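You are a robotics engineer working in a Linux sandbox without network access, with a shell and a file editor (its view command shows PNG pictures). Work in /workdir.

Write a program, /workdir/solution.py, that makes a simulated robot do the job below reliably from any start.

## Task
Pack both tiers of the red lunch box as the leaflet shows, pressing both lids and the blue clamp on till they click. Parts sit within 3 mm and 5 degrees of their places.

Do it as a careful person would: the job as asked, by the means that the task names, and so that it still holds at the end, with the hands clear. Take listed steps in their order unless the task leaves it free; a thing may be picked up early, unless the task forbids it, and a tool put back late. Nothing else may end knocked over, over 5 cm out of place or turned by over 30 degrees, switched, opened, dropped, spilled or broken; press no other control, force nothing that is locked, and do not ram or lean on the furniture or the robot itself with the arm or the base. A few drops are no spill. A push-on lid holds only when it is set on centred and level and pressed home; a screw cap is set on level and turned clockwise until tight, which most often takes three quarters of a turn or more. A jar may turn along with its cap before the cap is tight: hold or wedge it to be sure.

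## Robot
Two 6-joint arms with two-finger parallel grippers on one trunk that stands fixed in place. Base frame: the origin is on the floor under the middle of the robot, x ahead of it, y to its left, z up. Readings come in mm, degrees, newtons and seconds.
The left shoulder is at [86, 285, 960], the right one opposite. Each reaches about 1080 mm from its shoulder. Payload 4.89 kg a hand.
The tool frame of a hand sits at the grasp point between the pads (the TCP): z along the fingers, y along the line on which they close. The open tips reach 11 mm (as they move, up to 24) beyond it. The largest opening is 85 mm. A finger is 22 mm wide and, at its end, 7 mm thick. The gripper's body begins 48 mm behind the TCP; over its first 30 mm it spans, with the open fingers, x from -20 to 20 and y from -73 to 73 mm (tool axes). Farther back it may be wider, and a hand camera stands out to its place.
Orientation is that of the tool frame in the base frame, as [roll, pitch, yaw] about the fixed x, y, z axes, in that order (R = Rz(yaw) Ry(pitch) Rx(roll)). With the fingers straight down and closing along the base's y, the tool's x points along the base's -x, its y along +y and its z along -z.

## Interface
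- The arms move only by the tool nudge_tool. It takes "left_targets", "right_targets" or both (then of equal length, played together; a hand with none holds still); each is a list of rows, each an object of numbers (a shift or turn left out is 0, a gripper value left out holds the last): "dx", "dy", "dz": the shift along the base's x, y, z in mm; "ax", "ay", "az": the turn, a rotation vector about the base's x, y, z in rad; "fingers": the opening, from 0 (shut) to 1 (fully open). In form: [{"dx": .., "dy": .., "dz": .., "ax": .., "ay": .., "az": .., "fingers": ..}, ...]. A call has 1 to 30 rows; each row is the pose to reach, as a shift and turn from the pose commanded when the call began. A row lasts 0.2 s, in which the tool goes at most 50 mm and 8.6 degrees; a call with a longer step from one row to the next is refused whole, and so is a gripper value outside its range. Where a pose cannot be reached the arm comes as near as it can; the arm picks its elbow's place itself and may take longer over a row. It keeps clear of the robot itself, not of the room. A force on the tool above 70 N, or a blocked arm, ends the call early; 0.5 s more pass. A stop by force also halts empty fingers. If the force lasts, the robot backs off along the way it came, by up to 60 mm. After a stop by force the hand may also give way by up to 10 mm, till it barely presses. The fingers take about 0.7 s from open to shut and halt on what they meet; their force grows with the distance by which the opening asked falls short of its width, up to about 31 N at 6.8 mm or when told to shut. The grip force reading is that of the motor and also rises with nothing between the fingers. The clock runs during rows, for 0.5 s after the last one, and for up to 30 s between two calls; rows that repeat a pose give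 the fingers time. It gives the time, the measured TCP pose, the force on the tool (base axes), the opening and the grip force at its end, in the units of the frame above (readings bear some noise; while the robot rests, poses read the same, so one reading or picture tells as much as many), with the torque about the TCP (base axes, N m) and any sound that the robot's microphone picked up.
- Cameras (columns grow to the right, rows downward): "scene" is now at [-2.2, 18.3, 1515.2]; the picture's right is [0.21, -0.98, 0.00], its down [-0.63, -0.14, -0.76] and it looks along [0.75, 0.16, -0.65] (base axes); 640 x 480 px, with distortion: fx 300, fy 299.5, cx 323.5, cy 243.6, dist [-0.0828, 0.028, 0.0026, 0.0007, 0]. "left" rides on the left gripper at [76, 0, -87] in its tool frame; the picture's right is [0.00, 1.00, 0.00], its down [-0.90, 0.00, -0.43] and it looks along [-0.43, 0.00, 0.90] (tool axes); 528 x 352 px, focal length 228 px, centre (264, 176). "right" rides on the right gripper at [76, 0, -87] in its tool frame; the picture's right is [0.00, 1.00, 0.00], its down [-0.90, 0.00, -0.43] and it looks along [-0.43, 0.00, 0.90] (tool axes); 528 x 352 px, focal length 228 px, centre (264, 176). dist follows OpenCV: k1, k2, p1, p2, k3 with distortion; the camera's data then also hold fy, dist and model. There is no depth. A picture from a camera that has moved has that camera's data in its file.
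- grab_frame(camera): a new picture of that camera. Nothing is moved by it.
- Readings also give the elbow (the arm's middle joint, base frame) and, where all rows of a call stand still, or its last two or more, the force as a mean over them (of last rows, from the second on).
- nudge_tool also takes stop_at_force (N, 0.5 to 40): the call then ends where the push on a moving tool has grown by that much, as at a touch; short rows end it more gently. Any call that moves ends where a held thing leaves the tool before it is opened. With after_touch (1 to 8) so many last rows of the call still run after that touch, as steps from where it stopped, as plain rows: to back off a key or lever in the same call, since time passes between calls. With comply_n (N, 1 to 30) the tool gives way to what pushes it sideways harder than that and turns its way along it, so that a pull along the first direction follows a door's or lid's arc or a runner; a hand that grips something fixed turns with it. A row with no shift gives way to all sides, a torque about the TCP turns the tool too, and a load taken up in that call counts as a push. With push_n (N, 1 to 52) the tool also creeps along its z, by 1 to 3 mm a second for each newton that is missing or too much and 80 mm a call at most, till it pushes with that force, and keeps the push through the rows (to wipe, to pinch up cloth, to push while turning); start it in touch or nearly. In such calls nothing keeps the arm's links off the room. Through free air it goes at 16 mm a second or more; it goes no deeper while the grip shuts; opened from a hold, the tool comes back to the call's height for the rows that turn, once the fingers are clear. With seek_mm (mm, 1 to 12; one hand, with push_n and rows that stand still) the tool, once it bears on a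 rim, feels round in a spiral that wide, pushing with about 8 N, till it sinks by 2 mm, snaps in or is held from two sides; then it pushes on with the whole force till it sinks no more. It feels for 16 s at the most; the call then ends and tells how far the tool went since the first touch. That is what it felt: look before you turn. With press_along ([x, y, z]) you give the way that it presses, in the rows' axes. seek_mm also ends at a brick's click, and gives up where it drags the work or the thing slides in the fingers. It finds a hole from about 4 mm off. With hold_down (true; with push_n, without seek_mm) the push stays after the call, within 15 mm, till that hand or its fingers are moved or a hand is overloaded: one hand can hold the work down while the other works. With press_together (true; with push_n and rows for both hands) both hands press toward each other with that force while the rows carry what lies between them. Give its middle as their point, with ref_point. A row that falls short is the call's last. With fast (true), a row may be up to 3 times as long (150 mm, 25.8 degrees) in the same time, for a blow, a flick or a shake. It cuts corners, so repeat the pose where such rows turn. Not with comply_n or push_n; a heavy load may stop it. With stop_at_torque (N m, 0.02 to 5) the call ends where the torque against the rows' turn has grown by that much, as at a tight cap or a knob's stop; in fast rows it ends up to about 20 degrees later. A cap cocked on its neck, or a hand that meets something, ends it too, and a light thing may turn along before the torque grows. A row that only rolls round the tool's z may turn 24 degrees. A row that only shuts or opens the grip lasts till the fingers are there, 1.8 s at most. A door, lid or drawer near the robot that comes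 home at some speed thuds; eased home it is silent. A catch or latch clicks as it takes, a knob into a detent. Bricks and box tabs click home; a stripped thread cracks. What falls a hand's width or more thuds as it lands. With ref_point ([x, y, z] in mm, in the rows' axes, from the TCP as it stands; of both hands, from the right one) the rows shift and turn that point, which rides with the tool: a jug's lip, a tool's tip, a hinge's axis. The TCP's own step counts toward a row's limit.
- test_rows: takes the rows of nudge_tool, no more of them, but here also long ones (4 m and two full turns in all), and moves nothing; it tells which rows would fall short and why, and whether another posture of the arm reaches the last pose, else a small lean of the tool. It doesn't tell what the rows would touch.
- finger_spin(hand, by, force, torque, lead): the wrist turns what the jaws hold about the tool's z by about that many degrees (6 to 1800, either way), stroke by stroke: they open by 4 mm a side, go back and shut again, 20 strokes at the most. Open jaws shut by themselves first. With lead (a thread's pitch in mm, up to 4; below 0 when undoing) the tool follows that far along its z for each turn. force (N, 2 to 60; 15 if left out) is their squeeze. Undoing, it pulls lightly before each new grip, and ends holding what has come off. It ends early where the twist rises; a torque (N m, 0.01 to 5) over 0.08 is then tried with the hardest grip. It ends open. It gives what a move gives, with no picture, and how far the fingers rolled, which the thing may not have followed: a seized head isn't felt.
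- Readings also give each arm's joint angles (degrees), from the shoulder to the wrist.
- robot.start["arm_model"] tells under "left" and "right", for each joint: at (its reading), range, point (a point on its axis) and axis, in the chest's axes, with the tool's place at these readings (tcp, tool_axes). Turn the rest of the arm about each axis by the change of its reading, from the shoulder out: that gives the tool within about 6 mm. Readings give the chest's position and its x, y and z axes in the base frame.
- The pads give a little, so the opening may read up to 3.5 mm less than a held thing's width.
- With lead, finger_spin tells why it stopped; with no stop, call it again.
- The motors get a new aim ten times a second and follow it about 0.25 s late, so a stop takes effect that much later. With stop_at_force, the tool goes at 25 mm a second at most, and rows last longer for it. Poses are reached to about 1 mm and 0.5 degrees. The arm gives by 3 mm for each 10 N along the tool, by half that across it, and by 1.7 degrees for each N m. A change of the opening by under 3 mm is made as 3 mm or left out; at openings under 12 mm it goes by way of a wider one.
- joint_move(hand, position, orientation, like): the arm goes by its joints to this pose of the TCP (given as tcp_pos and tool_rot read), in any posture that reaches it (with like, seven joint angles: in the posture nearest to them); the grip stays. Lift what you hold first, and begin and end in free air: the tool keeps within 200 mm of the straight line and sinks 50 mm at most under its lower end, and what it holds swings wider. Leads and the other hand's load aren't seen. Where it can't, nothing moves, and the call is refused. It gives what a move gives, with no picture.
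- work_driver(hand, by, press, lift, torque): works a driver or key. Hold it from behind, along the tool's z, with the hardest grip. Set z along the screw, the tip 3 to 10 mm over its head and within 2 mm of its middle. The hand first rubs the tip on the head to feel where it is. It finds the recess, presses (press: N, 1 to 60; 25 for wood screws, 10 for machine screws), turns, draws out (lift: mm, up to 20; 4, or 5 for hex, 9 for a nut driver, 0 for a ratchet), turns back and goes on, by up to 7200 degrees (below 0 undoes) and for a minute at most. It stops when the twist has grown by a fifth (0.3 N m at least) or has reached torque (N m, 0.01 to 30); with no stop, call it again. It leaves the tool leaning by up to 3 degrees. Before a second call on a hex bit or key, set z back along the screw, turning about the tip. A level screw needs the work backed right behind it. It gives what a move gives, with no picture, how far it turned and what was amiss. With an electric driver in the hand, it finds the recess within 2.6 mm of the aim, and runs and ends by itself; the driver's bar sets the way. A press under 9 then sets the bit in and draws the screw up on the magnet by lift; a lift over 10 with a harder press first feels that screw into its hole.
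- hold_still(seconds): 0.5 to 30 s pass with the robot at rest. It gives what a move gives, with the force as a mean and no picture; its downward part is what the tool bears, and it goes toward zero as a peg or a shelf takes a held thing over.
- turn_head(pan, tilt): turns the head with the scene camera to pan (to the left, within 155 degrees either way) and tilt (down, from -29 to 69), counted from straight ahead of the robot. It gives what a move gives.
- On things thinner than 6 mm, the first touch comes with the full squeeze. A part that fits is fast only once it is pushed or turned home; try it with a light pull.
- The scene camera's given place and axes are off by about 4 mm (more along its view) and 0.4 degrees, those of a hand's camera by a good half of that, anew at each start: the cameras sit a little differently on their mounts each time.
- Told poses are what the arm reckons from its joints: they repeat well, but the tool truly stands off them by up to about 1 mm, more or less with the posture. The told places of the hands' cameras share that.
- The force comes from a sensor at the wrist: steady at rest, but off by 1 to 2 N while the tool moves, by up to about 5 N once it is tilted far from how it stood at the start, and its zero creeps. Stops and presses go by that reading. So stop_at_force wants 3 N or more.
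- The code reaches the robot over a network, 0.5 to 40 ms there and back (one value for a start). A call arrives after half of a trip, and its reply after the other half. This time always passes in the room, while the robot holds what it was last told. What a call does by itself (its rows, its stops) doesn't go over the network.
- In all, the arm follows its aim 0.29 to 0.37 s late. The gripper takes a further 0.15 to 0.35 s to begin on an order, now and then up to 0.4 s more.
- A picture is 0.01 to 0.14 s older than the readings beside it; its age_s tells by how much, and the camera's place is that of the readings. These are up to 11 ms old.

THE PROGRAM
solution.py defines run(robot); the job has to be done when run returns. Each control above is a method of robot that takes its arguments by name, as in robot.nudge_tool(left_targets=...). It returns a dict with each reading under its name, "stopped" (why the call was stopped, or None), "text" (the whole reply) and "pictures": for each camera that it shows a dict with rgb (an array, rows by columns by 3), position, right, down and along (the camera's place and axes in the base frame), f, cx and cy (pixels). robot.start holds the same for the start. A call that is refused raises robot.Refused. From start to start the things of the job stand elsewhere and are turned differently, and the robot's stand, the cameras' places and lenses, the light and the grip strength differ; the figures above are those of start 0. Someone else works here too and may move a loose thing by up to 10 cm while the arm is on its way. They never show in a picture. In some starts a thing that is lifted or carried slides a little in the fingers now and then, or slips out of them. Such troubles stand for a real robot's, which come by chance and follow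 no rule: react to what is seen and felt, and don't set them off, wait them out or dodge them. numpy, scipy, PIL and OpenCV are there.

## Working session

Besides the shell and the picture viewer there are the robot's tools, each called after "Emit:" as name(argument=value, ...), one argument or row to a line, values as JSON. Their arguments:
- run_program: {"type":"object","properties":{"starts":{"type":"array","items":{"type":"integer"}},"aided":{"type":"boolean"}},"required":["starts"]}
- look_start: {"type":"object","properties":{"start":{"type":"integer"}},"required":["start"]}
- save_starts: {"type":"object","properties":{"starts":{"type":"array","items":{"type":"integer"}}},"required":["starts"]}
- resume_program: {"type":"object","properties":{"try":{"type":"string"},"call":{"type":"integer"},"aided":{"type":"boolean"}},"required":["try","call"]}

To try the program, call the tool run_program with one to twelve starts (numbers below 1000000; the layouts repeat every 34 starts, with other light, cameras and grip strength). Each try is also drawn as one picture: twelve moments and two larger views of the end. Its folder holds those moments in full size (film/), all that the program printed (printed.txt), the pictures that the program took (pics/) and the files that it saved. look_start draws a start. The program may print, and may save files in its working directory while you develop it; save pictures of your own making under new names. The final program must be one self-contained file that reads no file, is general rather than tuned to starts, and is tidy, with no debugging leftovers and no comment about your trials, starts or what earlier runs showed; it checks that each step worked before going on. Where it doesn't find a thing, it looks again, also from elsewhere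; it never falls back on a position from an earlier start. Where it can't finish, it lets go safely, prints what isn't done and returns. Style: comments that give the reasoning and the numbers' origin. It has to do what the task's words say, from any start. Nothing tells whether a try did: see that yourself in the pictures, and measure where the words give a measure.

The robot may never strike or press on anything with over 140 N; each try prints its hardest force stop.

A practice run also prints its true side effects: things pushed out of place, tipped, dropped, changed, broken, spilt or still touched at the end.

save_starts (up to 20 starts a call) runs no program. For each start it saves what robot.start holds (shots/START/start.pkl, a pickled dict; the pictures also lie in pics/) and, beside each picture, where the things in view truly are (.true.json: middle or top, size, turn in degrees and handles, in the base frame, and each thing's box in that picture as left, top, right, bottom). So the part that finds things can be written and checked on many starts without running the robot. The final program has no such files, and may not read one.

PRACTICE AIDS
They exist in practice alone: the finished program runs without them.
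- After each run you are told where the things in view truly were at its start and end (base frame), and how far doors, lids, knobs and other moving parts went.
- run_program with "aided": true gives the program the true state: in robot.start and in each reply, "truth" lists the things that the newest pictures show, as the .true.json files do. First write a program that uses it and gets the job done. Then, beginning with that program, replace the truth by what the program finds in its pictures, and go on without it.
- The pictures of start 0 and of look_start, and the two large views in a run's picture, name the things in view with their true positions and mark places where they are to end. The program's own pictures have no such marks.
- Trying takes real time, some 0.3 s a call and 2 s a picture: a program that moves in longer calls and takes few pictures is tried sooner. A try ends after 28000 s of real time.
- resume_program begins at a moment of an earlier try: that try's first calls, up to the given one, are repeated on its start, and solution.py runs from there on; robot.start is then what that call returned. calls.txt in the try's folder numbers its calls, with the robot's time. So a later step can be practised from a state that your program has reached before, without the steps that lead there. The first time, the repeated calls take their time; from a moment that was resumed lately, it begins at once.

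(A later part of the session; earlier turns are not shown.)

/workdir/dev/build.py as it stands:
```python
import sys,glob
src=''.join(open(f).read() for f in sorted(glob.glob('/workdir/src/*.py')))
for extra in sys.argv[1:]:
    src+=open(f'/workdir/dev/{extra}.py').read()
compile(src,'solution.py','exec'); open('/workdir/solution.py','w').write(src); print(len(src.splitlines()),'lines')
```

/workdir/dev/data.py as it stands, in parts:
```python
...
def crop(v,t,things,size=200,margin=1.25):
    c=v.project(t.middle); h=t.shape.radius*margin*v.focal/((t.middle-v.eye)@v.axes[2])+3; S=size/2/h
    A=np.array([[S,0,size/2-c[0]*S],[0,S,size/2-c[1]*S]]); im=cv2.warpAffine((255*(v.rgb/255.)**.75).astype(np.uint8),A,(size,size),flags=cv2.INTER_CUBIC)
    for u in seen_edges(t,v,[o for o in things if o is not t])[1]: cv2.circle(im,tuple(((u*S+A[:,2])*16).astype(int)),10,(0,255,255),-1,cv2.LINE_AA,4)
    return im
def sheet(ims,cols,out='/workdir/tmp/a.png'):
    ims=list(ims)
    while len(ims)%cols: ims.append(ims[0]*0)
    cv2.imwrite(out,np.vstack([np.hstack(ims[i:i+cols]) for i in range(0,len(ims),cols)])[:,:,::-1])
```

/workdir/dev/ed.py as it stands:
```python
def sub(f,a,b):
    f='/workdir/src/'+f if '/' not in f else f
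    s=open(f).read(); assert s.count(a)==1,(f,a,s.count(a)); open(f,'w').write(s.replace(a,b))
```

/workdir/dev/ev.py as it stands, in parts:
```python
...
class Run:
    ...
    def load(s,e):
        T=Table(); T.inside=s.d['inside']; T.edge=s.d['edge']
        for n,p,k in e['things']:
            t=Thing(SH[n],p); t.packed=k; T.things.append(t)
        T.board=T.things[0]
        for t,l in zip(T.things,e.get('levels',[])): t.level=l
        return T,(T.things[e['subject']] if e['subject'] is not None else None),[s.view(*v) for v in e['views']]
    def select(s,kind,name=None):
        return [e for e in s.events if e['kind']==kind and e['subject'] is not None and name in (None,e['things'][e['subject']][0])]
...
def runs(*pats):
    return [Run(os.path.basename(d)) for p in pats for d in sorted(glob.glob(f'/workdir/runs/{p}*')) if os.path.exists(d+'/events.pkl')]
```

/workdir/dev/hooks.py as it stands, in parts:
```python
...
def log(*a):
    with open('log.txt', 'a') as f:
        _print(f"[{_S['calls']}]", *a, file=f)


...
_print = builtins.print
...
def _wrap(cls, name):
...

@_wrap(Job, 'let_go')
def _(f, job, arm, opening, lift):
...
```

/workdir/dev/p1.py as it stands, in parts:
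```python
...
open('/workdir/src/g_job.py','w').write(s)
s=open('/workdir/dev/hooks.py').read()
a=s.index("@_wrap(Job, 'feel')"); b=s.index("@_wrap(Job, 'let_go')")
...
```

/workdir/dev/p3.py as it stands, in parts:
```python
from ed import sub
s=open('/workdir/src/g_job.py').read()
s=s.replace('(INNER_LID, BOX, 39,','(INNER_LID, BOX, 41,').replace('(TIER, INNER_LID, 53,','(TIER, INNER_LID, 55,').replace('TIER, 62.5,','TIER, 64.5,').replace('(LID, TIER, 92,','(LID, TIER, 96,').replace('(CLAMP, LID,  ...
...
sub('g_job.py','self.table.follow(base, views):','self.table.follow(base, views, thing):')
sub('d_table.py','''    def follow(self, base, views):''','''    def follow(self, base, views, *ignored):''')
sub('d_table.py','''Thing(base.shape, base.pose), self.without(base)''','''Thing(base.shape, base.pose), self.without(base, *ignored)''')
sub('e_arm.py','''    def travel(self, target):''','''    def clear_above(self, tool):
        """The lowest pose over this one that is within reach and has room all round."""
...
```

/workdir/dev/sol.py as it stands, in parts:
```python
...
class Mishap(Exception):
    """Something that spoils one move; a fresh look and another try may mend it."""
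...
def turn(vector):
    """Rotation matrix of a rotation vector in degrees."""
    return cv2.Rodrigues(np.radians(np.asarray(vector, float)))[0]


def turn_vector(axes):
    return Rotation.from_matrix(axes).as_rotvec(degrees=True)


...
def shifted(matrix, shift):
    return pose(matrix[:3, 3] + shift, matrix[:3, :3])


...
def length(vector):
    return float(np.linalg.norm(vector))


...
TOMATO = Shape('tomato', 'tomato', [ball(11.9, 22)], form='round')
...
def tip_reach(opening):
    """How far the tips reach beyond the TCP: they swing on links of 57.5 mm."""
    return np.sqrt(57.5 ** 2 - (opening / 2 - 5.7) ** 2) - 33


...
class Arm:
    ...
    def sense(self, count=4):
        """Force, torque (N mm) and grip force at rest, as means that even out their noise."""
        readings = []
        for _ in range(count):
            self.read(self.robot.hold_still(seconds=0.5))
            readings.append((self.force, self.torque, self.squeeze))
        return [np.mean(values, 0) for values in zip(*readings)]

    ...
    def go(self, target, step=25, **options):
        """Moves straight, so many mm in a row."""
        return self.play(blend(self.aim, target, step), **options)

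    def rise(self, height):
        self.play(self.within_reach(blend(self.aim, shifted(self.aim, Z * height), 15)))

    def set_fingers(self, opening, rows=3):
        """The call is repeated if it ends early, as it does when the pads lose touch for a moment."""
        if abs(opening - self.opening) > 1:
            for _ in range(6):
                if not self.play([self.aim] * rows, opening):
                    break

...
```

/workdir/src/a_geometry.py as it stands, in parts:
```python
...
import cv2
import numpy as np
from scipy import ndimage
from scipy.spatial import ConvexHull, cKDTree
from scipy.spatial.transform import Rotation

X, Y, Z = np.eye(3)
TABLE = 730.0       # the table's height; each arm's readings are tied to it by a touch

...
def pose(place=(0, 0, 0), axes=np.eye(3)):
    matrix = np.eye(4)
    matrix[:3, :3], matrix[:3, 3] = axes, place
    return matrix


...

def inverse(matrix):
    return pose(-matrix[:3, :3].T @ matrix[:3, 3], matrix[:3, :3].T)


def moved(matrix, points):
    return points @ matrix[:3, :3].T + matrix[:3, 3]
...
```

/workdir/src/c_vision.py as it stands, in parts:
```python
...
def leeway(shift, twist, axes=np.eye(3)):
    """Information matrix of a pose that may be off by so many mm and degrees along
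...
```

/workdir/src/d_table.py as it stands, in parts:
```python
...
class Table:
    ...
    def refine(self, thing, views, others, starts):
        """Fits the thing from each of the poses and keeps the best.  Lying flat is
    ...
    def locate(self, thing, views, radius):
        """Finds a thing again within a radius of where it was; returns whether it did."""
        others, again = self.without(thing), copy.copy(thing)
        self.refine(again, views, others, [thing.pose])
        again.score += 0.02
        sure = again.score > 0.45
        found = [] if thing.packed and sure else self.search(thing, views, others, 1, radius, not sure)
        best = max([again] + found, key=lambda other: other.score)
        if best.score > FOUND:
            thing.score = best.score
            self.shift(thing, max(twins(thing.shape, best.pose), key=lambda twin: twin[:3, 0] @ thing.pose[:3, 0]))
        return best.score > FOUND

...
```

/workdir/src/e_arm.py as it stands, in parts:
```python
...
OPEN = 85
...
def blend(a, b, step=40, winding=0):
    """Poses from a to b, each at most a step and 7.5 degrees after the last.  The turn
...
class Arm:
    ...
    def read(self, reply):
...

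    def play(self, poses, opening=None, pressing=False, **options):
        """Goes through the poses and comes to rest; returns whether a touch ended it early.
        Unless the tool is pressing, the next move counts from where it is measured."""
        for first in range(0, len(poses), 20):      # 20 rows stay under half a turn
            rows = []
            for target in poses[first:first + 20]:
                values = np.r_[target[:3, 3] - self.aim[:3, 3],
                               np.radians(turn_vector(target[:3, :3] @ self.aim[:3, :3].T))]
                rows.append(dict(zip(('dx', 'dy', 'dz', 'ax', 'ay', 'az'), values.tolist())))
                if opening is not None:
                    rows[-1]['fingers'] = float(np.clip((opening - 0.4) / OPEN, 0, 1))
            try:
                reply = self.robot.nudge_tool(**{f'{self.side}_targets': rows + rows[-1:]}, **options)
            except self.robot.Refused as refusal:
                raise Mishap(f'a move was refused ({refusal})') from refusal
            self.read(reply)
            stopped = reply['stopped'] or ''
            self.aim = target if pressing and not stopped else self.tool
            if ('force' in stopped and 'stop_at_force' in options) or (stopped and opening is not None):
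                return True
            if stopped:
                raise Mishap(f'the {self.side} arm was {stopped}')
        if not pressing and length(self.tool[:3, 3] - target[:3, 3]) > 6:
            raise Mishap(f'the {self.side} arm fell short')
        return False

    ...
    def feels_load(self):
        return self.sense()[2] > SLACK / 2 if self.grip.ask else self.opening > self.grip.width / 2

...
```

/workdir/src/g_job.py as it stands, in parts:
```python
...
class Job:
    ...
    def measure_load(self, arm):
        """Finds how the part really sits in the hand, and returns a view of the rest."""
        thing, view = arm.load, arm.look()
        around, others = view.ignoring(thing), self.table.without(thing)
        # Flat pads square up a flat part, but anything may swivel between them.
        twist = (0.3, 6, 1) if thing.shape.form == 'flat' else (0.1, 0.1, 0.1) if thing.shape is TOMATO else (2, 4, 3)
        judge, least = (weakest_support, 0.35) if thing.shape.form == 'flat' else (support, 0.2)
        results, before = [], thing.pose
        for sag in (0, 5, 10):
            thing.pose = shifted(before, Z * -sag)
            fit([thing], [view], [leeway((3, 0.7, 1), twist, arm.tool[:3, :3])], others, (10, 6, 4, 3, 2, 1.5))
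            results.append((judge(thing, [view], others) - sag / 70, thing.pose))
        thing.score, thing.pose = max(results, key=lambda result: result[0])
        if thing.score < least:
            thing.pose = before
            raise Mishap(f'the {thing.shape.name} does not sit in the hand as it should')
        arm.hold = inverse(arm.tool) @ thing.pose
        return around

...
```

```bash
cd /workdir/dev; python - <<'EOF'
from ed import sub
sub('a_geometry.py','''def inverse(matrix):
    return pose(-matrix[:3, :3].T @ matrix[:3, 3], matrix[:3, :3].T)


''','')
sub('a_geometry.py','''X, Y, Z = np.eye(3)
''','''X, Y, Z = np.eye(3)
''')
sub('a_geometry.py','''import numpy as np
''','''import numpy as np
from numpy.linalg import inv as inverse
''')
EOF
cat > e15.py <<'EOF'
from ev import *
ims=[]
for r in runs('022'):
    for nm in ('rice roll','toast finger','salad cup','omelette slice'):
        for e in r.select('load',nm)[:1]:
            T,t,vs=r.load(e); ims.append(crop(vs[0],t,T.things,330,1.3))
sheet(ims,4)
EOF
python e15.py; cd ../runs; for s in 36 39; do grep -h "in hand\|check\|>>" 022_start$s/log.txt | cut -c1-130 | head -42; done
```

```text
[70]   in hand s0.71 shift [-0.3  0.  -0.5] turn [0.  0.8 0. ] opening 2.8 err [0.3 0.5 0.4] yaw -0.1 tilt 1/0
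[88]   check divider ok [-0.   0.2  0. ] turn 0.1 TRUE [ 0.1  0.3 -0. ] tilt 0
[109]   in hand s0.69 shift [-0.9 -0.1  0.8] turn [ 1.1  0.8 -0.3] opening 49.2 err [0.3 1.6 0.5] yaw 0.8 tilt 1/0
[121]   check rice roll OFF [3.4 0.2 0. ] turn 0.6 TRUE [ 3.8 -0.3 -0. ] tilt 0
[135]   in hand s0.73 shift [-0.4 -0.1  0.8] turn [0.3 0.8 0.2] opening 49.6 err [ 0.1 -0.9  0.2] yaw 0.0 tilt 1/0
[147]   check rice roll ok [-0.4  0.3  0. ] turn 0.4 TRUE [-0.3  0.3 -0. ] tilt 0
[167]   in hand s0.66 shift [-1.9 -0.1  3.4] turn [ 0.7 -1.8 -0. ] opening 49.2 err [ 0.9  2.6 -2.6] yaw -0.0 tilt 2/0
[179]   check rice roll OFF [ 2.1 -0.5  0. ] turn 0.1 TRUE [ 1.7 -0.4 -0. ] tilt 0
[193]   in hand s0.66 shift [-0.1 -0.1  1. ] turn [ 0.6 -0.4 -0.2] opening 49.6 err [0.4 1.1 0.1] yaw 0.2 tilt 0/0
[205]   check rice roll ok [-1.7  0.   0. ] turn 0.2 TRUE [-1.3  0.3 -0. ] tilt 0
[231]   in hand s0.74 shift [-2.1  0.   4.2] turn [-0.4  1.7  0.2] opening 48.8 err [-0.7 -1.2 -4. ] yaw -30.3 tilt 88/90
[258]   in hand s0.61 shift [-1.  -0.1  1.9] turn [ 0.2 -1.4  0.4] opening 49.2 err [ 0.4 -2.1  0.6] yaw -0.2 tilt 2/0
[284]   in hand s0.69 shift [-2.1  0.2  1.5] turn [ 0.1  0.1 -0.5] opening 49.2 err [ 0.4 -2.1 -0.1] yaw 0.7 tilt 0/1
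[296]   check rice roll ok [-1.8 -0.2  0. ] turn 0.8 TRUE [-1.3 -0.6 -0. ] tilt 0
[316]   in hand s0.90 shift [-0.8  0.   1. ] turn [-0.1 -0.6 -0.1] opening 51.6 err [ 0.7  2.8 -1.9] yaw -0.1 tilt 1/1
[328]   check toast finger OFF [2.4 0.2 0. ] turn 0.4 TRUE [ 3.5 -0.1 -0. ] tilt 0
[342]   in hand s0.92 shift [-1.  -0.   1.4] turn [ 0.1 -0.4 -0. ] opening 51.1 err [ 0.2  2.3 -2.4] yaw -0.2 tilt 1/1
[354]   check toast finger OFF [ 2.3 -0.1  0. ] turn 0.2 TRUE [ 3.5 -0.1 -0. ] tilt 0
[368]   in hand s0.89 shift [-1.  -0.   1.7] turn [0.5 0.2 0.5] opening 51.6 err [ 0.8  2.4 -2.4] yaw -0.3 tilt 1/1
[380]   check toast finger ok [1.9 0.2 0. ] turn 0.9 TRUE [ 2.5 -0.1 -0. ] tilt 0
[403]   in hand s0.84 shift [ 0.2  0.2 -0.8] turn [-0.4 -0.  -0.1] opening 51.6 err [ 0.5  0.2 -0.1] yaw 0.0 tilt 0/0
[418]   check toast finger ok [-1.3 -0.2  0. ] turn 0.8 TRUE [-0.3 -0.1 -0. ] tilt 0
[436]   in hand s0.68 shift [-0.6 -0.2 -0.1] turn [-0.1  0.6 -0.1] opening 6.0 (no truth)
[472]   in hand s0.81 shift [-0.6  0.1  0.6] turn [ 0.1 -0.1  0. ] opening 2.8 err [-0.4 -0.9 -0.4] yaw 0.2 tilt 0/1
[489]   check upper tier ok [-0.2  0.3  0. ] turn 0.0 
[506]   in hand s0.74 shift [ 1.4 -0.2 -1.2] turn [ 0.6  1.1 -0. ] opening 44.8 err [-0.1  0.2  2. ] yaw 0.0 tilt 2/1
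[515]   check salad cup ok [ 0.9 -0.1  0. ] turn 0.0 TRUE [ 1.  0. -0.] tilt 0
[535]   in hand s0.80 shift [ 0.9  0.3 -0.3] turn [-0.4 -0.4  0.9] opening 45.2 err [ 0.1 -1.2  0.6] yaw 0.0 tilt 1/3
[545]   check stew cup ok [-0.7 -1.   0. ] turn 0.0 TRUE [ 0.1 -0.9 -0. ] tilt 0
[562]   in hand s0.86 shift [ 0.4 -0.2 -0. ] turn [-0.6  0.7  0. ] opening 37.6 err [ 1.1 -0.1 -0.7] yaw 0.2 tilt 1/1
[571]   check omelette slice ok [-1.7 -0.9  0.3] turn 0.0 TRUE [-0.1 -0.3 -0. ] tilt 0
[571]   check stew cup OFF [-3.4 -0.1 -0. ] turn 0.0 TRUE [ 0.1 -0.9 -0. ] tilt 0
[575]   check stew cup OFF [-6.7 -0.7  0. ] turn 0.0 TRUE [ 0.1 -0.9 -0. ] tilt 0
[576] >> Trying again: a move was refused (row 15 steps farther than a row can; nothing moved).
[581]   check stew cup OFF [-13.1   0.    0.2] turn 0.0 TRUE [ 0.1 -0.9 -0. ] tilt 0
[582] >> Trying again: a move was refused (row 14 steps farther than a row can; nothing moved).
[588] >> The stew cup is not where it was; looking for it.
[600] >> The stew cup is not where it was; looking for it.
[611] >> The stew cup is not where it was; looking for it.
[654] >> Traceback (most recent call last):
[72]   in hand s0.73 shift [ 0.1 -0.2 -0.4] turn [-0.   0.7  0.2] opening 2.9 err [0.  0.6 0.6] yaw 0.0 tilt 1/0
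[126]   check divider ok [0.5 0.3 0. ] turn 0.1 TRUE [ 1.  -0.5 -0. ] tilt 0
[146]   in hand s0.77 shift [-1.6 -0.2  1.5] turn [ 0.1  0.4 -0.1] opening 49.3 err [ 1.   0.9 -0.8] yaw 0.6 tilt 0/0
[158]   check rice roll ok [ 0.4 -0.1  0. ] turn 0.2 TRUE [ 1.  -0.1 -0. ] tilt 0
[184]   in hand s0.60 shift [-3.4 -0.2  5.7] turn [ 0.1 -0.9 -0. ] opening 47.7 err [ 3.   0.5 -5.2] yaw 0.3 tilt 1/0
[196]   check rice roll OFF [ 2.8 -0.1  0. ] turn 0.1 TRUE [ 3.8 -0.5 -0. ] tilt 0
[210]   in hand s0.68 shift [-1.4  0.1  1.7] turn [-0.4  0.1 -0.6] opening 48.6 err [1.4 1.6 0.1] yaw 0.4 tilt 1/0
[222]   check rice roll ok [1.  0.4 0. ] turn 1.3 TRUE [ 1.8  0.5 -0. ] tilt 0
[245]   in hand s0.35 shift [-1.4 -0.1  1.3] turn [0.1 1.5 0.4] opening 49.3 err [-0.8  1.  -0.4] yaw -2.2 tilt 92/90
[272]   in hand s0.76 shift [-1.4 -0.1  1.9] turn [0.3 3.1 0.2] opening 49.3 err [ 0.7  1.1 -1. ] yaw 0.1 tilt 3/0
[298]   in hand s0.60 shift [-2.8 -0.2  5.5] turn [-0.9 -0.3  0.3] opening 47.7 err [ 2.9  0.8 -4.2] yaw -0.0 tilt 1/0
[311]   check rice roll ok [ 2.4 -0.6  0. ] turn 0.0 TRUE [ 2.6 -0.9 -0. ] tilt 0
[333]   in hand s0.91 shift [-1.7  0.   1.5] turn [-0.6 -0.7 -0.8] opening 50.9 err [ 2.7  0.6 -2.6] yaw 0.0 tilt 1/1
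[345]   check toast finger ok [-0.6  0.4  0. ] turn 0.2 TRUE [ 3.3 -0.2 -0. ] tilt 0
[366]   in hand s0.92 shift [-1.6 -0.3  1.9] turn [ 0.2 -1.  -0.1] opening 51.5 err [ 0.1 -1.5 -3.6] yaw -0.0 tilt 1/1
[394]   in hand s0.94 shift [-0.5 -0.1  0.8] turn [ 0.3 -0.1 -0. ] opening 51.5 err [ 2.2  1.  -2.1] yaw 0.3 tilt 0/1
[407]   check toast finger ok [0.4 0.4 0. ] turn 1.6 TRUE [ 1.4  0.2 -0. ] tilt 0
[426]   in hand s0.75 shift [ 0.3  0.  -0.2] turn [-0.   0.4 -0. ] opening 6.1 (no truth)
[460]   in hand s0.69 shift [ 0.2 -0.5 -1.4] turn [ 0.5 -0.2 -0.1] opening 2.9 err [ 0.  -0.1 -0.2] yaw -0.2 tilt 0/0
[478]   check upper tier ok [0.  1.1 0. ] turn 0.4 
[496]   in hand s0.84 shift [0.3 0.  0.5] turn [0.1 1.1 0.1] opening 44.8 err [-0.5  0.7  1. ] yaw 0.0 tilt 1/0
[505]   check salad cup ok [-1.1 -0.3 -0. ] turn 0.1 TRUE [-1.8 -0.  -0. ] tilt 0
[524]   in hand s0.84 shift [ 1.3 -0.1 -1.9] turn [0.7 0.8 1.4] opening 45.1 err [-0.8 -0.1  1.2] yaw 0.0 tilt 1/1
[536]   check stew cup ok [-1.2  0.3 -0. ] turn 0.3 TRUE [-1.2 -1.  -0. ] tilt 0
[557]   in hand s0.85 shift [ 0.5 -0.1  0.1] turn [ 0.4 -0.1 -0.1] opening 37.8 err [ 0.4  0.6 -0.4] yaw -0.2 tilt 1/0
[566]   check omelette slice ok [-0.3 -1.2  0. ] turn 0.8 TRUE [-0.6 -0.4 -0. ] tilt 0
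[588]   in hand s0.88 shift [ 0.1 -0.  -0.5] turn [ 0.2  3.8 -0.1] opening 38.1 err [ 0.7  0.6 -0.3] yaw 0.5 tilt 3/1
[591] >> Trying again: the omelette slice met something on its way down.
[620]   in hand s0.92 shift [0.1 0.1 0. ] turn [ 0.1  0.  -0.2] opening 36.8 err [0.2 1.  0.1] yaw 0.1 tilt 1/2
[623] >> Trying again: the omelette slice met something on its way down.
[651]   in hand s0.93 shift [-0.6 -0.  -0.4] turn [ 0.2  2.2 -0.2] opening 38.1 err [0.4 1.4 0.1] yaw 0.5 tilt 1/3
[654] >> Trying again: the omelette slice met something on its way down.
[682]   in hand s0.87 shift [ 0.6 -0.  -0.1] turn [0.3 1.1 0.1] opening 36.5 err [0.1 0.6 1.1] yaw -0.2 tilt 3/4
[685] >> Trying again: the omelette slice met something on its way down.
[711] >> Trying again: a move was refused (row 14 steps farther than a row can; nothing moved).
[740]   in hand s0.92 shift [ 0.6 -0.  -0.1] turn [ 0.   1.5 -0. ] opening 38.1 err [0.3 0.3 0.3] yaw 0.0 tilt 7/8
[743] >> Trying again: the omelette slice met something on its way down.
[769] >> Trying again: a move was refused (row 15 steps farther than a row can; nothing moved).
[796] >> Trying again: a move was refused (row 11 steps farther than a row can; nothing moved).
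[825]   in hand s0.89 shift [0.4 0.1 0.6] turn [ 0.  -2.   0.2] opening 37.1 err [ 0.1  1.  -0.7] yaw 0.2 tilt 16/15
[828] >> Trying again: the omelette slice met something on its way down.
[854] >> Trying again: a move was refused (row 7 steps farther than a row can; nothing moved).
```

View /workdir/tmp/a.png

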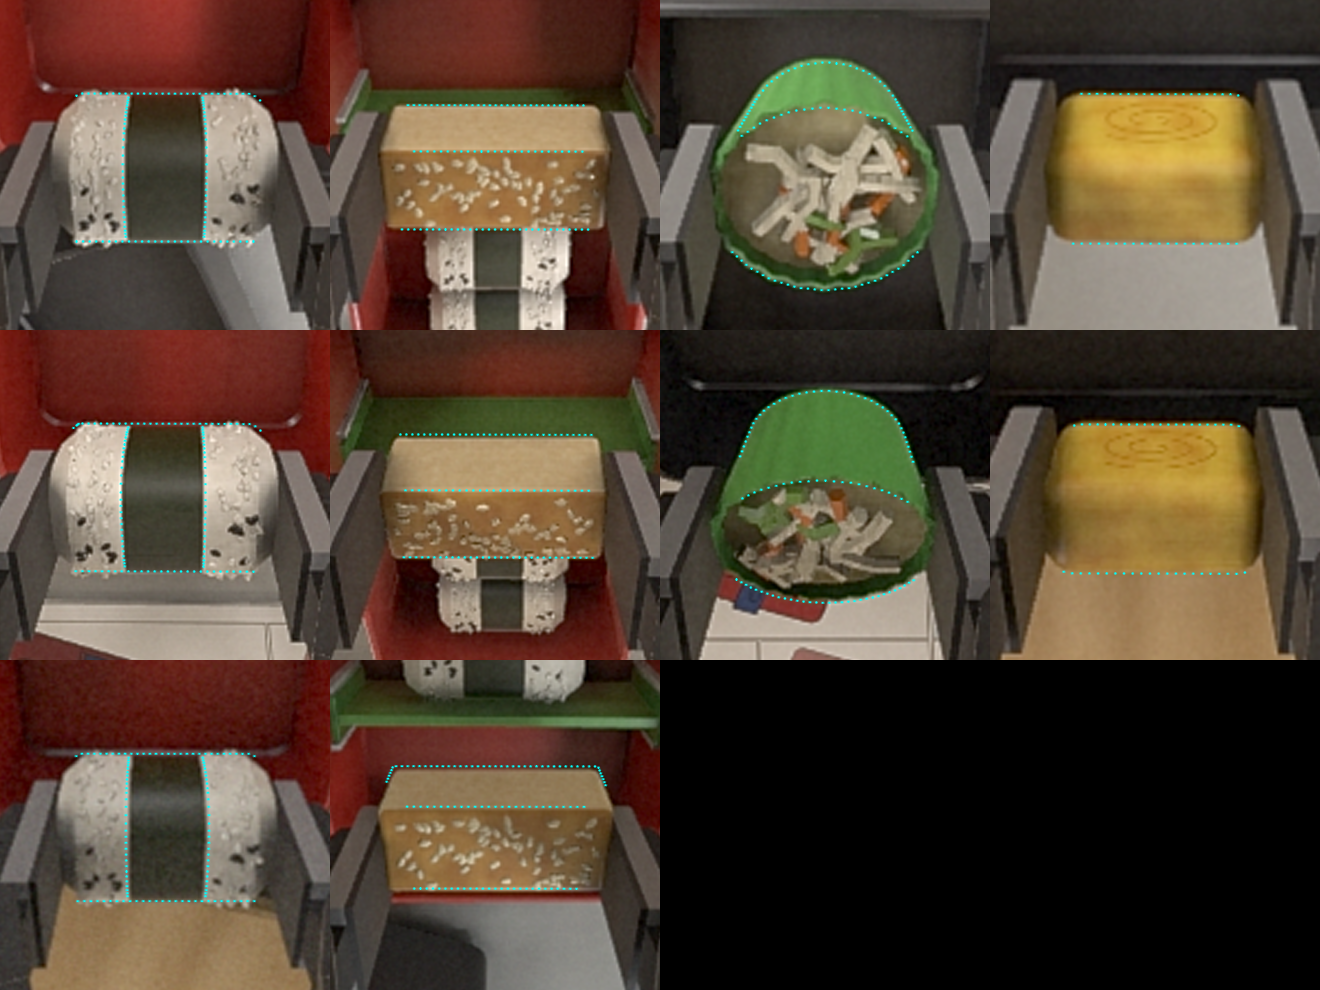

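```bash
cd /workdir/runs; sed -n '/^\[333\]/,/^\[407\]/p' 022_start39/log.txt | cut -c1-150; sed -n '/^\[557\]/,/^\[600\]/p' 022_start39/log.txt | cut -c1-150
```

```text
[333]   in hand s0.91 shift [-1.7  0.   1.5] turn [-0.6 -0.7 -0.8] opening 50.9 err [ 2.7  0.6 -2.6] yaw 0.0 tilt 1/1
[333]   follow lunch box s0.70 moved [-0.2  0.  -0. ] 0.02 err [-0.4  1.1 -0. ] yaw 0.1 tilt 0/0
[335]   let go at bottom 4.0 F [-0.3  0.4 -0.5] opening 50.9>62.0
[345]   follow lunch box s0.74 moved [ 0.3 -0.1 -0. ] 0.04 err [-0.1  1.  -0.1] yaw 0.1 tilt 0/0
[345]   locate toast finger r15 True at [798.8 144.3 743.7] s0.55 moved 0.2 err [ 3.8  0.3 -0.3] yaw 2.3 tilt 0/0 [4.  1.3 1.3 2.1]
[345]   check toast finger ok [-0.6  0.4  0. ] turn 0.2 TRUE [ 3.3 -0.2 -0. ] tilt 0
[353]   locate toast finger r15 True at [ 724.7 -322.3  739.7] s0.72 moved 0.2 err [-0.3 -0.3 -0.3] yaw 0.4 tilt 0/0 [3.1 0.7 1.3 1.4]
[353] MOVE toast finger right -> [ 708.  -168.   751.7] c4.0 g0.8 w52 lean 0>0 tilt 0>0
[363]   close w52.0 True 51.5/0.9 51.5/0.8
[366]   in hand s0.92 shift [-1.6 -0.3  1.9] turn [ 0.2 -1.  -0.1] opening 51.5 err [ 0.1 -1.5 -3.6] yaw -0.0 tilt 1/1
[368]   let go at bottom 11.7 F [-0.3  0.  -0.2] opening 51.5>68.0
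[378]   locate toast finger r15 True at [ 708.1 -165.7  751.7] s0.68 moved 2.0 err [ 0.1  0.3 -0.3] yaw -0.1 tilt 0/0 [3.6 0.8 1.3 0.8]
[378] MOVE toast finger left -> place c3.3 g0.6 w52 lean 0>0 tilt 0>0
[391]   close w52.0 True 51.5/0.9 51.5/1.1
[394]   in hand s0.94 shift [-0.5 -0.1  0.8] turn [ 0.3 -0.1 -0. ] opening 51.5 err [ 2.2  1.  -2.1] yaw 0.3 tilt 0/1
[394]   follow lunch box s0.66 moved [ 0.2 -0.3  0. ] -0.23 err [ 0.1  0.8 -0.1] yaw -0.1 tilt 0/0
[396]   let go at bottom 2.9 F [ 0.2 -0.3 -0.8] opening 51.5>60.0
[407]   follow lunch box s0.74 moved [-0.4  0.3 -0. ] 0.14 err [-0.3  1.  -0.1] yaw 0.0 tilt 0/0
[557]   in hand s0.85 shift [ 0.5 -0.1  0.1] turn [ 0.4 -0.1 -0.1] opening 37.8 err [ 0.4  0.6 -0.4] yaw -0.2 tilt 1/0
[557]   follow upper tier s0.68 moved [-0.1 -0.1  0. ] 0.04 err [0.4 0.9 0.1] yaw -0.3 tilt 0/0
[559]   let go at bottom 65.1 F [ 0.   0.1 -0.6] opening 37.8>56.3
[566]   follow upper tier s0.57 moved [-0.1  0.3  0. ] -0.09 err [0.2 1.2 0.1] yaw -0.3 tilt 1/0
[566]   locate omelette slice r15 True at [839.8 109.  806.6] s0.82 moved 1.1 err [-0.2  2.   1.6] yaw 0.3 tilt 1/0 
[566]   check omelette slice ok [-0.3 -1.2  0. ] turn 0.8 TRUE [-0.6 -0.4 -0. ] tilt 0
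[572]   locate omelette slice r15 True at [ 655.7 -281.4  754.1] s0.68 moved 0.7 err [-0.3 -0.4  0.1] yaw -2.9 tilt 0/0 
[572] MOVE omelette slice left -> place c8.9 g1.4 w40 lean 10>10 tilt 0>1
[584]   close w40.3 True 38.1/1.0 38.1/0.9
[588]   in hand s0.88 shift [ 0.1 -0.  -0.5] turn [ 0.2  3.8 -0.1] opening 38.1 err [ 0.7  0.6 -0.3] yaw 0.5 tilt 3/1
[588]   follow upper tier s0.78 moved [ 0.1 -0.1  0. ] 0.13 err [0.3 1.2 0.1] yaw -0.2 tilt 1/0
[591] >> Trying again: the omelette slice met something on its way down.
[598]   let go at bottom 15.4 F [ 0.7  0.3 -0.9] opening 38.1>56.3
[606]   locate omelette slice r15 True at [840.2 267.3 742.1] s0.83 moved 15.5 err [0.2 0.3 0.1] yaw 0.2 tilt 0/0 
[606] MOVE omelette slice left -> place c6.8 g0.8 w40 lean 0>1 tilt 0>1
[616]   close w40.3 True 36.8/0.9 36.8/1.4
[620]   in hand s0.92 shift [0.1 0.1 0. ] turn [ 0.1  0.  -0.2] opening 36.8 err [0.2 1.  0.1] yaw 0.1 tilt 1/2
[620]   follow upper tier s0.70 moved [ 0.1 -0.   0. ] -0.18 err [0.4 1.1 0.1] yaw -0.4 tilt 2/0
[623] >> Trying again: the omelette slice met something on its way down.
[630]   let go at bottom 0.6 F [-0.1  0.  -0.7] opening 36.8>56.3
[637]   locate omelette slice r15 True at [839.4 268.1 742.1] s0.84 moved 0.6 err [0.4 1.1 0.1] yaw 0.1 tilt 0/0 
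[637] MOVE omelette slice left -> place c6.5 g0.8 w40 lean 0>2 tilt 0>2
[647]   close w40.3 True 38.1/1.3 38.1/0.9
[651]   in hand s0.93 shift [-0.6 -0.  -0.4] turn [ 0.2  2.2 -0.2] opening 38.1 err [0.4 1.4 0.1] yaw 0.5 tilt 1/3
[651]   follow upper tier s0.70 moved [-0.1  0.3  0. ] -0.04 err [0.3 1.5 0.1] yaw -0.4 tilt 3/0
[654] >> Trying again: the omelette slice met something on its way down.
[661]   let go at bottom 0.1 F [-0.1 -0.2 -1.1] opening 38.1>56.3
[668]   locate omelette slice r15 True at [840.8 268.2 742.1] s0.85 moved 0.4 err [-0.2  1.2  0.1] yaw 0.9 tilt 0/0 
[668] MOVE omelette slice left -> place c6.4 g0.8 w40 lean 0>3 tilt 0>3
[678]   close w40.3 True 36.5/1.7 36.5/1.7
[682]   in hand s0.87 shift [ 0.6 -0.  -0.1] turn [0.3 1.1 0.1] opening 36.5 err [0.1 0.6 1.1] yaw -0.2 tilt 3/4
[682]   follow upper tier s0.62 moved [ 0.  -0.1  0. ] 0.11 err [0.4 1.3 0.2] yaw -0.3 tilt 6/0
[685] >> Trying again: the omelette slice met something on its way down.
[692]   let go at bottom 0.8 F [ 0.  -0.2 -0.8] opening 36.5>56.3
[699]   locate omelette slice r15 True at [840.  267.5 742.1] s0.85 moved 1.2 err [0.  0.5 0.1] yaw 0.4 tilt 0/0 
[699] MOVE omelette slice left -> place c6.9 g0.8 w40 lean 0>6 tilt 0>6
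[709]   close w40.3 True 37.8/1.0 37.8/1.1
[711] >> Trying again: a move was refused (row 14 steps farther than a row can; nothing moved).
[717]   let go at bottom 0.4 F [ 0.  -0.5 -1.4] opening 37.8>56.3
[725]   locate omelette slice r15 True at [783.1 268.4 742.1] s0.82 moved 0.7 err [0.1 0.4 0.1] yaw -0.2 tilt 0/0 
[725] MOVE omelette slice left -> place c6.9 g0.8 w40 lean 0>6 tilt 0>6
[736]   close w40.3 True 38.1/1.1 38.1/1.3
[740]   in hand s0.92 shift [ 0.6 -0.  -0.1] turn [ 0.   1.5 -0. ] opening 38.1 err [0.3 0.3 0.3] yaw 0.0 tilt 7/8
[740]   follow upper tier s0.49 moved [-0.1 -0.   0. ] 0.03 err [0.3 1.3 0.2] yaw -0.3 tilt 10/0
[743] >> Trying again: the omelette slice met something on its way down.
[750]   let go at bottom 0.3 F [ 0.8 -0.3  0.1] opening 38.1>56.3
[757]   locate omelette slice r15 True at [839.4 268.1 742.1] s0.87 moved 0.5 err [0.4 1.1 0.1] yaw 0.4 tilt 0/0 
[757] MOVE omelette slice left -> place c8.3 g0.8 w40 lean 0>10 tilt 0>10
[767]   close w40.3 True 36.8/1.4 36.8/1.4
[769] >> Trying again: a move was refused (row 15 steps farther than a row can; nothing moved).
[775]   let go at bottom 0.3 F [ 0.5 -0.3 -1.2] opening 36.8>56.3
[783]   locate omelette slice r15 True at [784.1 268.3 742.1] s0.81 moved 0.5 err [0.1 0.3 0.1] yaw 0.5 tilt 0/0 
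[783] MOVE omelette slice left -> place c7.4 g1.4 w40 lean 10>14 tilt 0>10
[794]   close w40.3 True 38.1/1.2 38.1/1.0
[796] >> Trying again: a move was refused (row 11 steps farther than a row can; nothing moved).
[802]   let go at bottom 0.5 F [ 0.8  0.3 -1.6] opening 38.1>56.3
[810]   locate omelette slice r15 True at [823.6 267.8 742.1] s0.81 moved 0.7 err [0.6 0.8 0.1] yaw -0.4 tilt 0/0 
[810] MOVE omelette slice left -> place c7.4 g1.4 w40 lean 10>14 tilt 0>10
[821]   close w40.3 True 37.1/1.9 37.1/1.5
[825]   in hand s0.89 shift [0.4 0.1 0.6] turn [ 0.  -2.   0.2] opening 37.1 err [ 0.1  1.  -0.7] yaw 0.2 tilt 16/15
[825]   follow upper tier s0.61 moved [-1.4  0.5  0. ] -0.03 err [-1.1  1.8  0.2] yaw -0.3 tilt 17/0
[828] >> Trying again: the omelette slice met something on its way down.
[835]   let go at bottom 0.2 F [ 1.  -0.2 -1.5] opening 37.1>56.3
[842]   locate omelette slice r15 True at [839.6 272.4 742.1] s0.81 moved 0.7 err [0.6 0.4 0.1] yaw 0.6 tilt 0/0 
[842] MOVE omelette slice left -> place c9.5 g2.0 w40 lean 20>26 tilt 0>17
[852]   close w40.3 True 36.8/1.1 36.8/1.3
[854] >> Trying again: a move was refused (row 7 steps farther than a row can; nothing moved).
[861]   let go at bottom 0.8 F [ 1.1  0.  -0.9] opening 36.8>56.3
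[868]   locate omelette slice r15 True at [843.7 273.6 742.1] s0.90 moved 1.9 err [0.7 0.6 0.1] yaw 0.6 tilt 0/0 
[868] MOVE omelette slice left -> place c9.5 g2.0 w40 lean 20>26 tilt 0>17
[874]    ! None stopped in row 7 (left hand): the held thing left the tool; the commanded pose is now the measured one
[879]   close w40.3 True 37.8/0.7 37.8/1.1
[881] >> Trying again: a move was refused (row 7 steps farther than a row can; nothing moved).
[888]   let go at bottom 0.3 F [ 1.7  0.  -0.9] opening 37.8>56.3
[895]   locate omelette slice r15 True at [843.9 272.3 742.1] s0.81 moved 0.7 err [-0.1  0.3  0.1] yaw 0.5 tilt 0/0 
[895] MOVE omelette slice left -> place c9.5 g2.0 w40 lean 20>26 tilt 0>17
[905]   close w40.3 True 38.1/1.1 38.1/0.7
[907] >> Trying again: a move was refused (row 7 steps farther than a row can; nothing moved).
[914]   let go at bottom 5.5 F [ 0.9  0.  -1.7] opening 38.1>56.3
[921]   locate omelette slice r15 True at [842.9 274.5 742.1] s0.78 moved 6.3 err [-0.1  0.5  0.1] yaw 0.6 tilt 0/0 
[921] MOVE omelette slice left -> place c9.5 g2.0 w40 lean 20>26 tilt 0>17
[931]   close w40.3 True 35.8/1.9 35.8/1.5
[933] >> Trying again: a move was refused (row 7 steps farther than a row can; nothing moved).
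[933] >> Stopping: the omelette slice does not get into its place. Not done: omelette slice, sausage, sausage, broccoli, broccoli, tomato, tomato, red
[940]   let go at bottom 0.1 F [ 1.2  0.1 -1.3] opening 35.8>56.3
[943] END 1859.1 pics 163 real 594 cpu 85
```

```bash
cd /workdir/runs/022_start39; ls; grep -n "^ *62[0-3] " calls.txt | cut -c1-200; cd ../../dev; cat > e15.py <<'EOF'
from ev import *
r=Run('022_start39')
ims=[cv2.resize(cv2.imread(r.files[k])[:,:,::-1],None,fx=1.3,fy=1.3) for k in sorted(r.files) if 560<k<660 and k in (563,564,565,566,588,620,651)]
sheet([(255*(i/255.)**.7).astype(np.uint8) for i in ims[:4]],2)
EOF
python e15.py
```

```text
calls.txt
events.pkl
film
film.png
log.txt
pics
printed.txt
solution.py
620:620 1223.8 s grab_frame
621:621 1225.0 s nudge_tool
622:622 1228.2 s nudge_tool
623:623 1229.9 s nudge_tool
```

View /workdir/tmp/a.png

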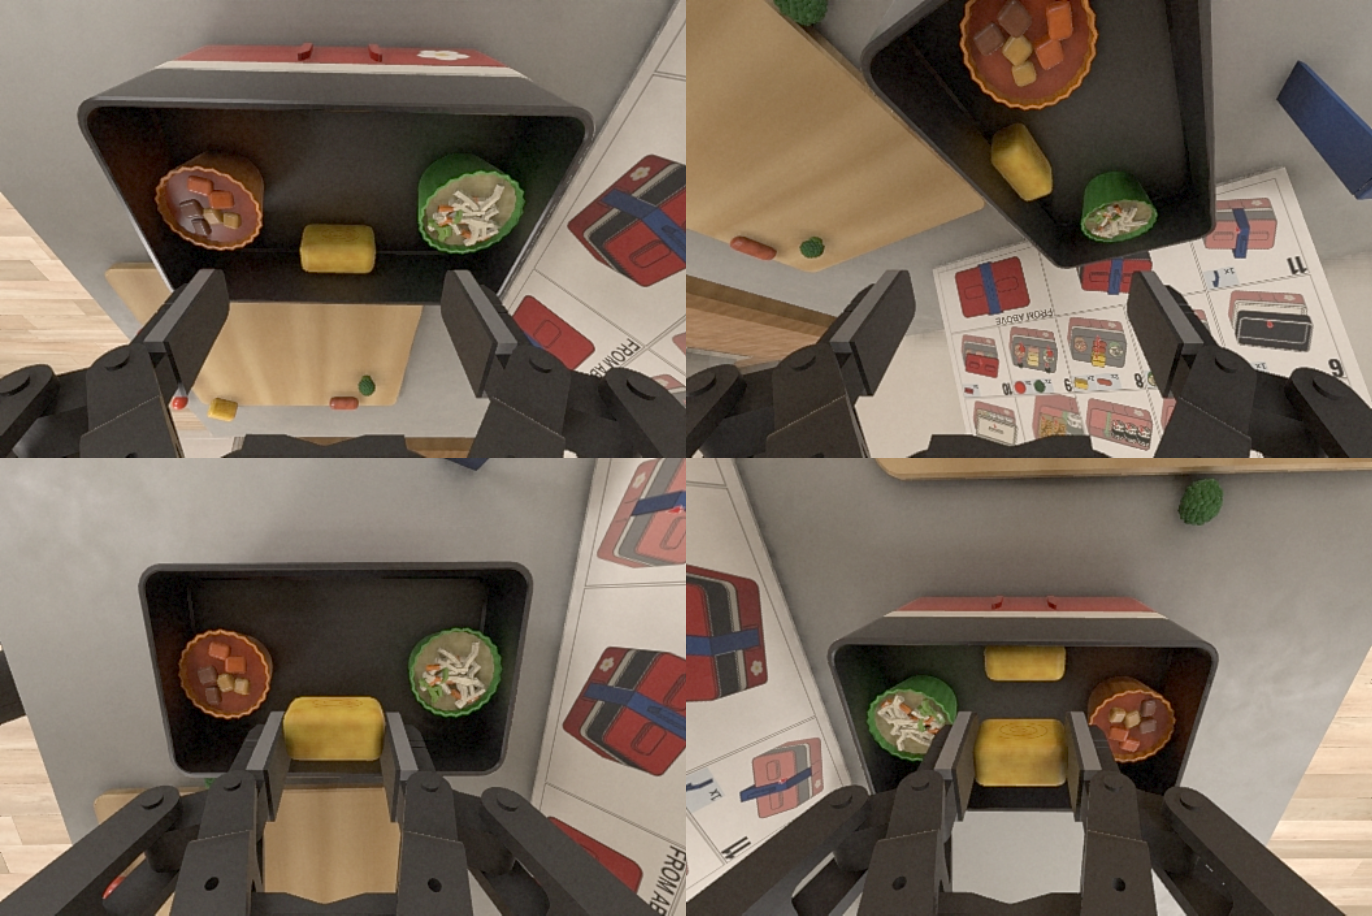

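```bash
cd /workdir/dev; cat > exp8.py <<'EOF'


def run(robot):
    job = Job(robot); arm = job.arms[0]
    job.table.board = None
    t = [t for t in robot.start['truth'] if t['name'] == 'lunch box'][0]
    c = np.array(t['centre'], float)
    job.arms[1].go(shifted(job.arms[1].aim, (-50, -250, 0)))
    yaw = (t['yaw'] + 90) % 180 - 90
    axes = turn(Z * yaw) @ turn(Y * 180)
    c = c + turn(Z * t['yaw']) @ X * 0
    ax = turn(Z * yaw) @ X
    c = c + ax * 55
    arm.go(pose((c[0], c[1], 900), axes))
    for w in (78, 72, 68, 64, 60, 56, 52, 48, 44, 40):
        arm.go(pose((c[0], c[1], 776 + 6 + tip_reach(w)), axes))
        arm.set_fingers(w, 6)
        w = arm.opening
        r = arm.go(pose((c[0], c[1], 734.5 + tip_reach(w)), axes), 1.5, stop_at_force=4)
        arm.go(shifted(arm.aim, Z * -1.5), pressing=True)
        f, tq, _ = arm.sense(2)
        _print(f'opening {w} > {arm.opening} stop {r} depth below rim {776 - (arm.tool[2, 3] - tip_reach(arm.opening)):.1f} beyond gap {49 - arm.opening / 2:.1f} F {f} T {tq}')
        arm.rise(10)
EOF
python build.py hooks exp8
```

```text
2269 lines
```

Emit:
run_program(
  starts=[39],
  aided=true,
)

```text
start 39: the program ran to its end; ended at 153 s after 80 calls; force stops 0; side effects: none; picture: runs/023_start39/film.png
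truly, at the start (base frame, mm): lunch box middle [839.0, 143.0, 753.0], turned 179.0 degrees; box divider middle [620.0, 205.0, 747.0], turned -174.0 degrees; side dish tier middle [783.0, 353.0, 753.0], turned 129.0 degrees; rice roll middle [683.0, 197.0, 745.0], turned -114.0 degrees; rice roll middle [962.0, -221.0, 746.0], turned 24.0 degrees; rice roll middle [720.0, -200.0, 757.0], turned -92.0 degrees; sesame toast finger middle [633.0, 49.0, 745.0], turned -26.0 degrees; sesame toast finger middle [725.0, -322.0, 740.0], turned -67.0 degrees; salad cup middle [882.0, 29.0, 751.0], turned 170.0 degrees; stew cup middle [806.0, -333.0, 743.0], turned 1.0 degrees; omelette slice middle [818.0, -82.0, 754.0], turned 20.0 degrees; omelette slice middle [656.0, -281.0, 754.0], turned 144.0 degrees; small sausage middle [618.0, -203.0, 751.0], turned -147.0 degrees; small sausage middle [842.0, -264.0, 751.0], turned 0.0 degrees; cherry tomato middle [582.0, -288.0, 741.0], turned 37.0 degrees; cherry tomato middle [628.0, -74.0, 753.0], turned 16.0 degrees
truly, at the end (base frame, mm): lunch box middle [840.0, 142.0, 753.0], turned 179.0 degrees; box divider middle [620.0, 205.0, 747.0], turned -174.0 degrees; side dish tier middle [783.0, 353.0, 753.0], turned 129.0 degrees; rice roll middle [683.0, 197.0, 745.0], turned -114.0 degrees; rice roll middle [962.0, -221.0, 746.0], turned 24.0 degrees; rice roll middle [720.0, -200.0, 757.0], turned -92.0 degrees; sesame toast finger middle [633.0, 49.0, 745.0], turned -26.0 degrees; sesame toast finger middle [725.0, -322.0, 740.0], turned -67.0 degrees; salad cup middle [882.0, 29.0, 751.0], turned 170.0 degrees; stew cup middle [806.0, -333.0, 743.0], turned 1.0 degrees; omelette slice middle [818.0, -82.0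, 754.0], turned 20.0 degrees; omelette slice middle [656.0, -281.0, 754.0], turned 144.0 degrees; small sausage middle [618.0, -203.0, 751.0], turned -147.0 degrees; small sausage middle [842.0, -264.0, 751.0], turned 0.0 degrees; cherry tomato middle [582.0, -288.0, 741.0], turned 37.0 degrees; cherry tomato middle [628.0, -74.0, 753.0], turned 16.0 degrees
opening 78.4 > 78.4 stop True depth below rim 6.0 beyond gap 9.8 F [-0.7  0.7  3.8] T [-55.  30.   0.]
opening 72.3 > 72.0 stop True depth below rim 9.8 beyond gap 13.0 F [-0.3  0.4  2.5] T [-35. -30.  10.]
opening 68.5 > 68.5 stop True depth below rim 38.7 beyond gap 14.8 F [-0.3  0.2  3.8] T [35. 45. -5.]
opening 63.4 > 63.7 stop True depth below rim 39.9 beyond gap 17.1 F [-0.5  0.6  3.9] T [-160.  -10.  -10.]
opening 59.2 > 59.5 stop False depth below rim 40.9 beyond gap 19.2 F [-0.3  0.9  4.8] T [-190.   30.    5.]
opening 55.0 > 55.7 stop False depth below rim 41.8 beyond gap 21.1 F [-0.2  0.2  2.8] T [ -5. -30.  25.]
opening 51.2 > 51.2 stop False depth below rim 42.3 beyond gap 23.4 F [0.5 0.3 2.5] T [-35.   5.  35.]
opening 47.4 > 47.4 stop False depth below rim 42.3 beyond gap 25.3 F [-0.1  0.1  2.5] T [-30. -25.  20.]
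opening 43.2 > 43.2 stop False depth below rim 42.5 beyond gap 27.4 F [-0.7  0.6  2.8] T [-80.  -5.   0.]
opening 39.0 > 39.0 stop False depth below rim 42.5 beyond gap 29.5 F [-0.2  0.1  2.5] T [-10. -30.  20.]
```

```bash
cd /workdir/dev; cat > fx.py <<'EOF'
from ed import sub
f='g_job.py'
sub(f,'''        # Flat pads square up a flat part, but anything may swivel between them.
        twist = (0.3, 6, 1) if thing.shape.form == 'flat' else (0.1, 0.1, 0.1) if thing.shape is TOMATO else (2, 4, 3)
        judge, least = (weakest_support, 0.35) if thing.shape.form == 'flat' else (support, 0.2)
''','''        if thing.shape.form == 'flat':
            # The pads square it up, but it may slide and swivel between them.
            prior, judge, least = leeway((3, 0.7, 1), (0.3, 6, 1), arm.tool[:3, :3]), weakest_support, 0.35
        else:
            # One view does not tell the distance of squeezed food, so it is only let sag.
            prior, judge, least = leeway((0.02, 0.02, 1), 0.1 if thing.shape is TOMATO else 2), support, 0.2
''')
sub(f,"[leeway((3, 0.7, 1), twist, arm.tool[:3, :3])]","[prior]")
f='d_table.py'
sub(f,'''        self.refine(again, views, others, [thing.pose])
''','''        shifts = (0 * X, 4 * X, -4 * X, 4 * Y, -4 * Y) if thing.packed else (0 * X,)
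        self.refine(again, views, others, [thing.pose @ pose(shift) for shift in shifts])
''')
f='e_arm.py'
s=open('/workdir/src/'+f).read()
a=s.index("    def play("); b=s.index("    def go(")
s=s[:a]+'''    def nudge(self, poses, opening, **options):
        """One call of the robot's tool; returns why it was stopped, if it was."""
        rows = []
        for target in poses + poses[-1:]:
            values = np.r_[target[:3, 3] - self.aim[:3, 3],
                           np.radians(turn_vector(target[:3, :3] @ self.aim[:3, :3].T))]
            rows.append(dict(zip(('dx', 'dy', 'dz', 'ax', 'ay', 'az'), values.tolist())))
            if opening is not None:
                rows[-1]['fingers'] = float(np.clip((opening - 0.4) / OPEN, 0, 1))
        try:
            reply = self.robot.nudge_tool(**{f'{self.side}_targets': rows}, **options)
        except self.robot.Refused as refusal:
            raise Mishap(f'a move was refused ({refusal})') from refusal
        self.read(reply)
        return reply['stopped'] or ''

    def play(self, poses, opening=None, pressing=False, **options):
        """Goes through the poses and comes to rest; returns whether a touch ended it early.
        Unless the tool is pressing, the next move counts from where it is measured."""
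        target, alarms = poses[-1], 0
        while poses:
            batch, poses = poses[:20], poses[20:]       # 20 rows stay under half a turn
            stopped = self.nudge(batch, opening, **options)
            self.aim = batch[-1] if pressing and not stopped else self.tool
            if ('force' in stopped and 'stop_at_force' in options) or (stopped and opening is not None):
                return True
            if 'left the tool' in stopped and alarms < 4 and self.load and self.feels_load():
                # The pads only lost touch for a moment: go on from here.
                alarms += 1
                here = int(np.argmin([np.linalg.norm((tool - self.aim)[:3] * (300, 300, 300, 1)) for tool in batch]))
                poses = blend(self.aim, batch[here]) + batch[here + 1:] + poses
            elif stopped:
                raise Mishap(f'the {self.side} arm was {stopped}')
        if not pressing and length(self.tool[:3, 3] - target[:3, 3]) > 6:
            raise Mishap(f'the {self.side} arm fell short')
        return False

'''+s[b:]
open('/workdir/src/'+f,'w').write(s)
sub('/workdir/dev/hooks.py','''@_wrap(Job, 'let_go')''','''@_wrap(Arm, 'go')
def _(f, arm, target, *a, **k):
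    r = f(arm, target, *a, **k)
    if r and arm.tool[2, 3] - target[2, 3] > 2 and (not arm.load or arm.load.shape.form != 'flat'):
        log(f'  stop {arm.tool[2, 3] - target[2, 3]:.1f} above; F {arm.tool[:3, :3].T @ arm.force} T {arm.tool[:3, :3].T @ arm.torque}')
    return r


@_wrap(Job, 'let_go')''')
EOF
python fx.py; python build.py hooks
```

```text
2269 lines
```

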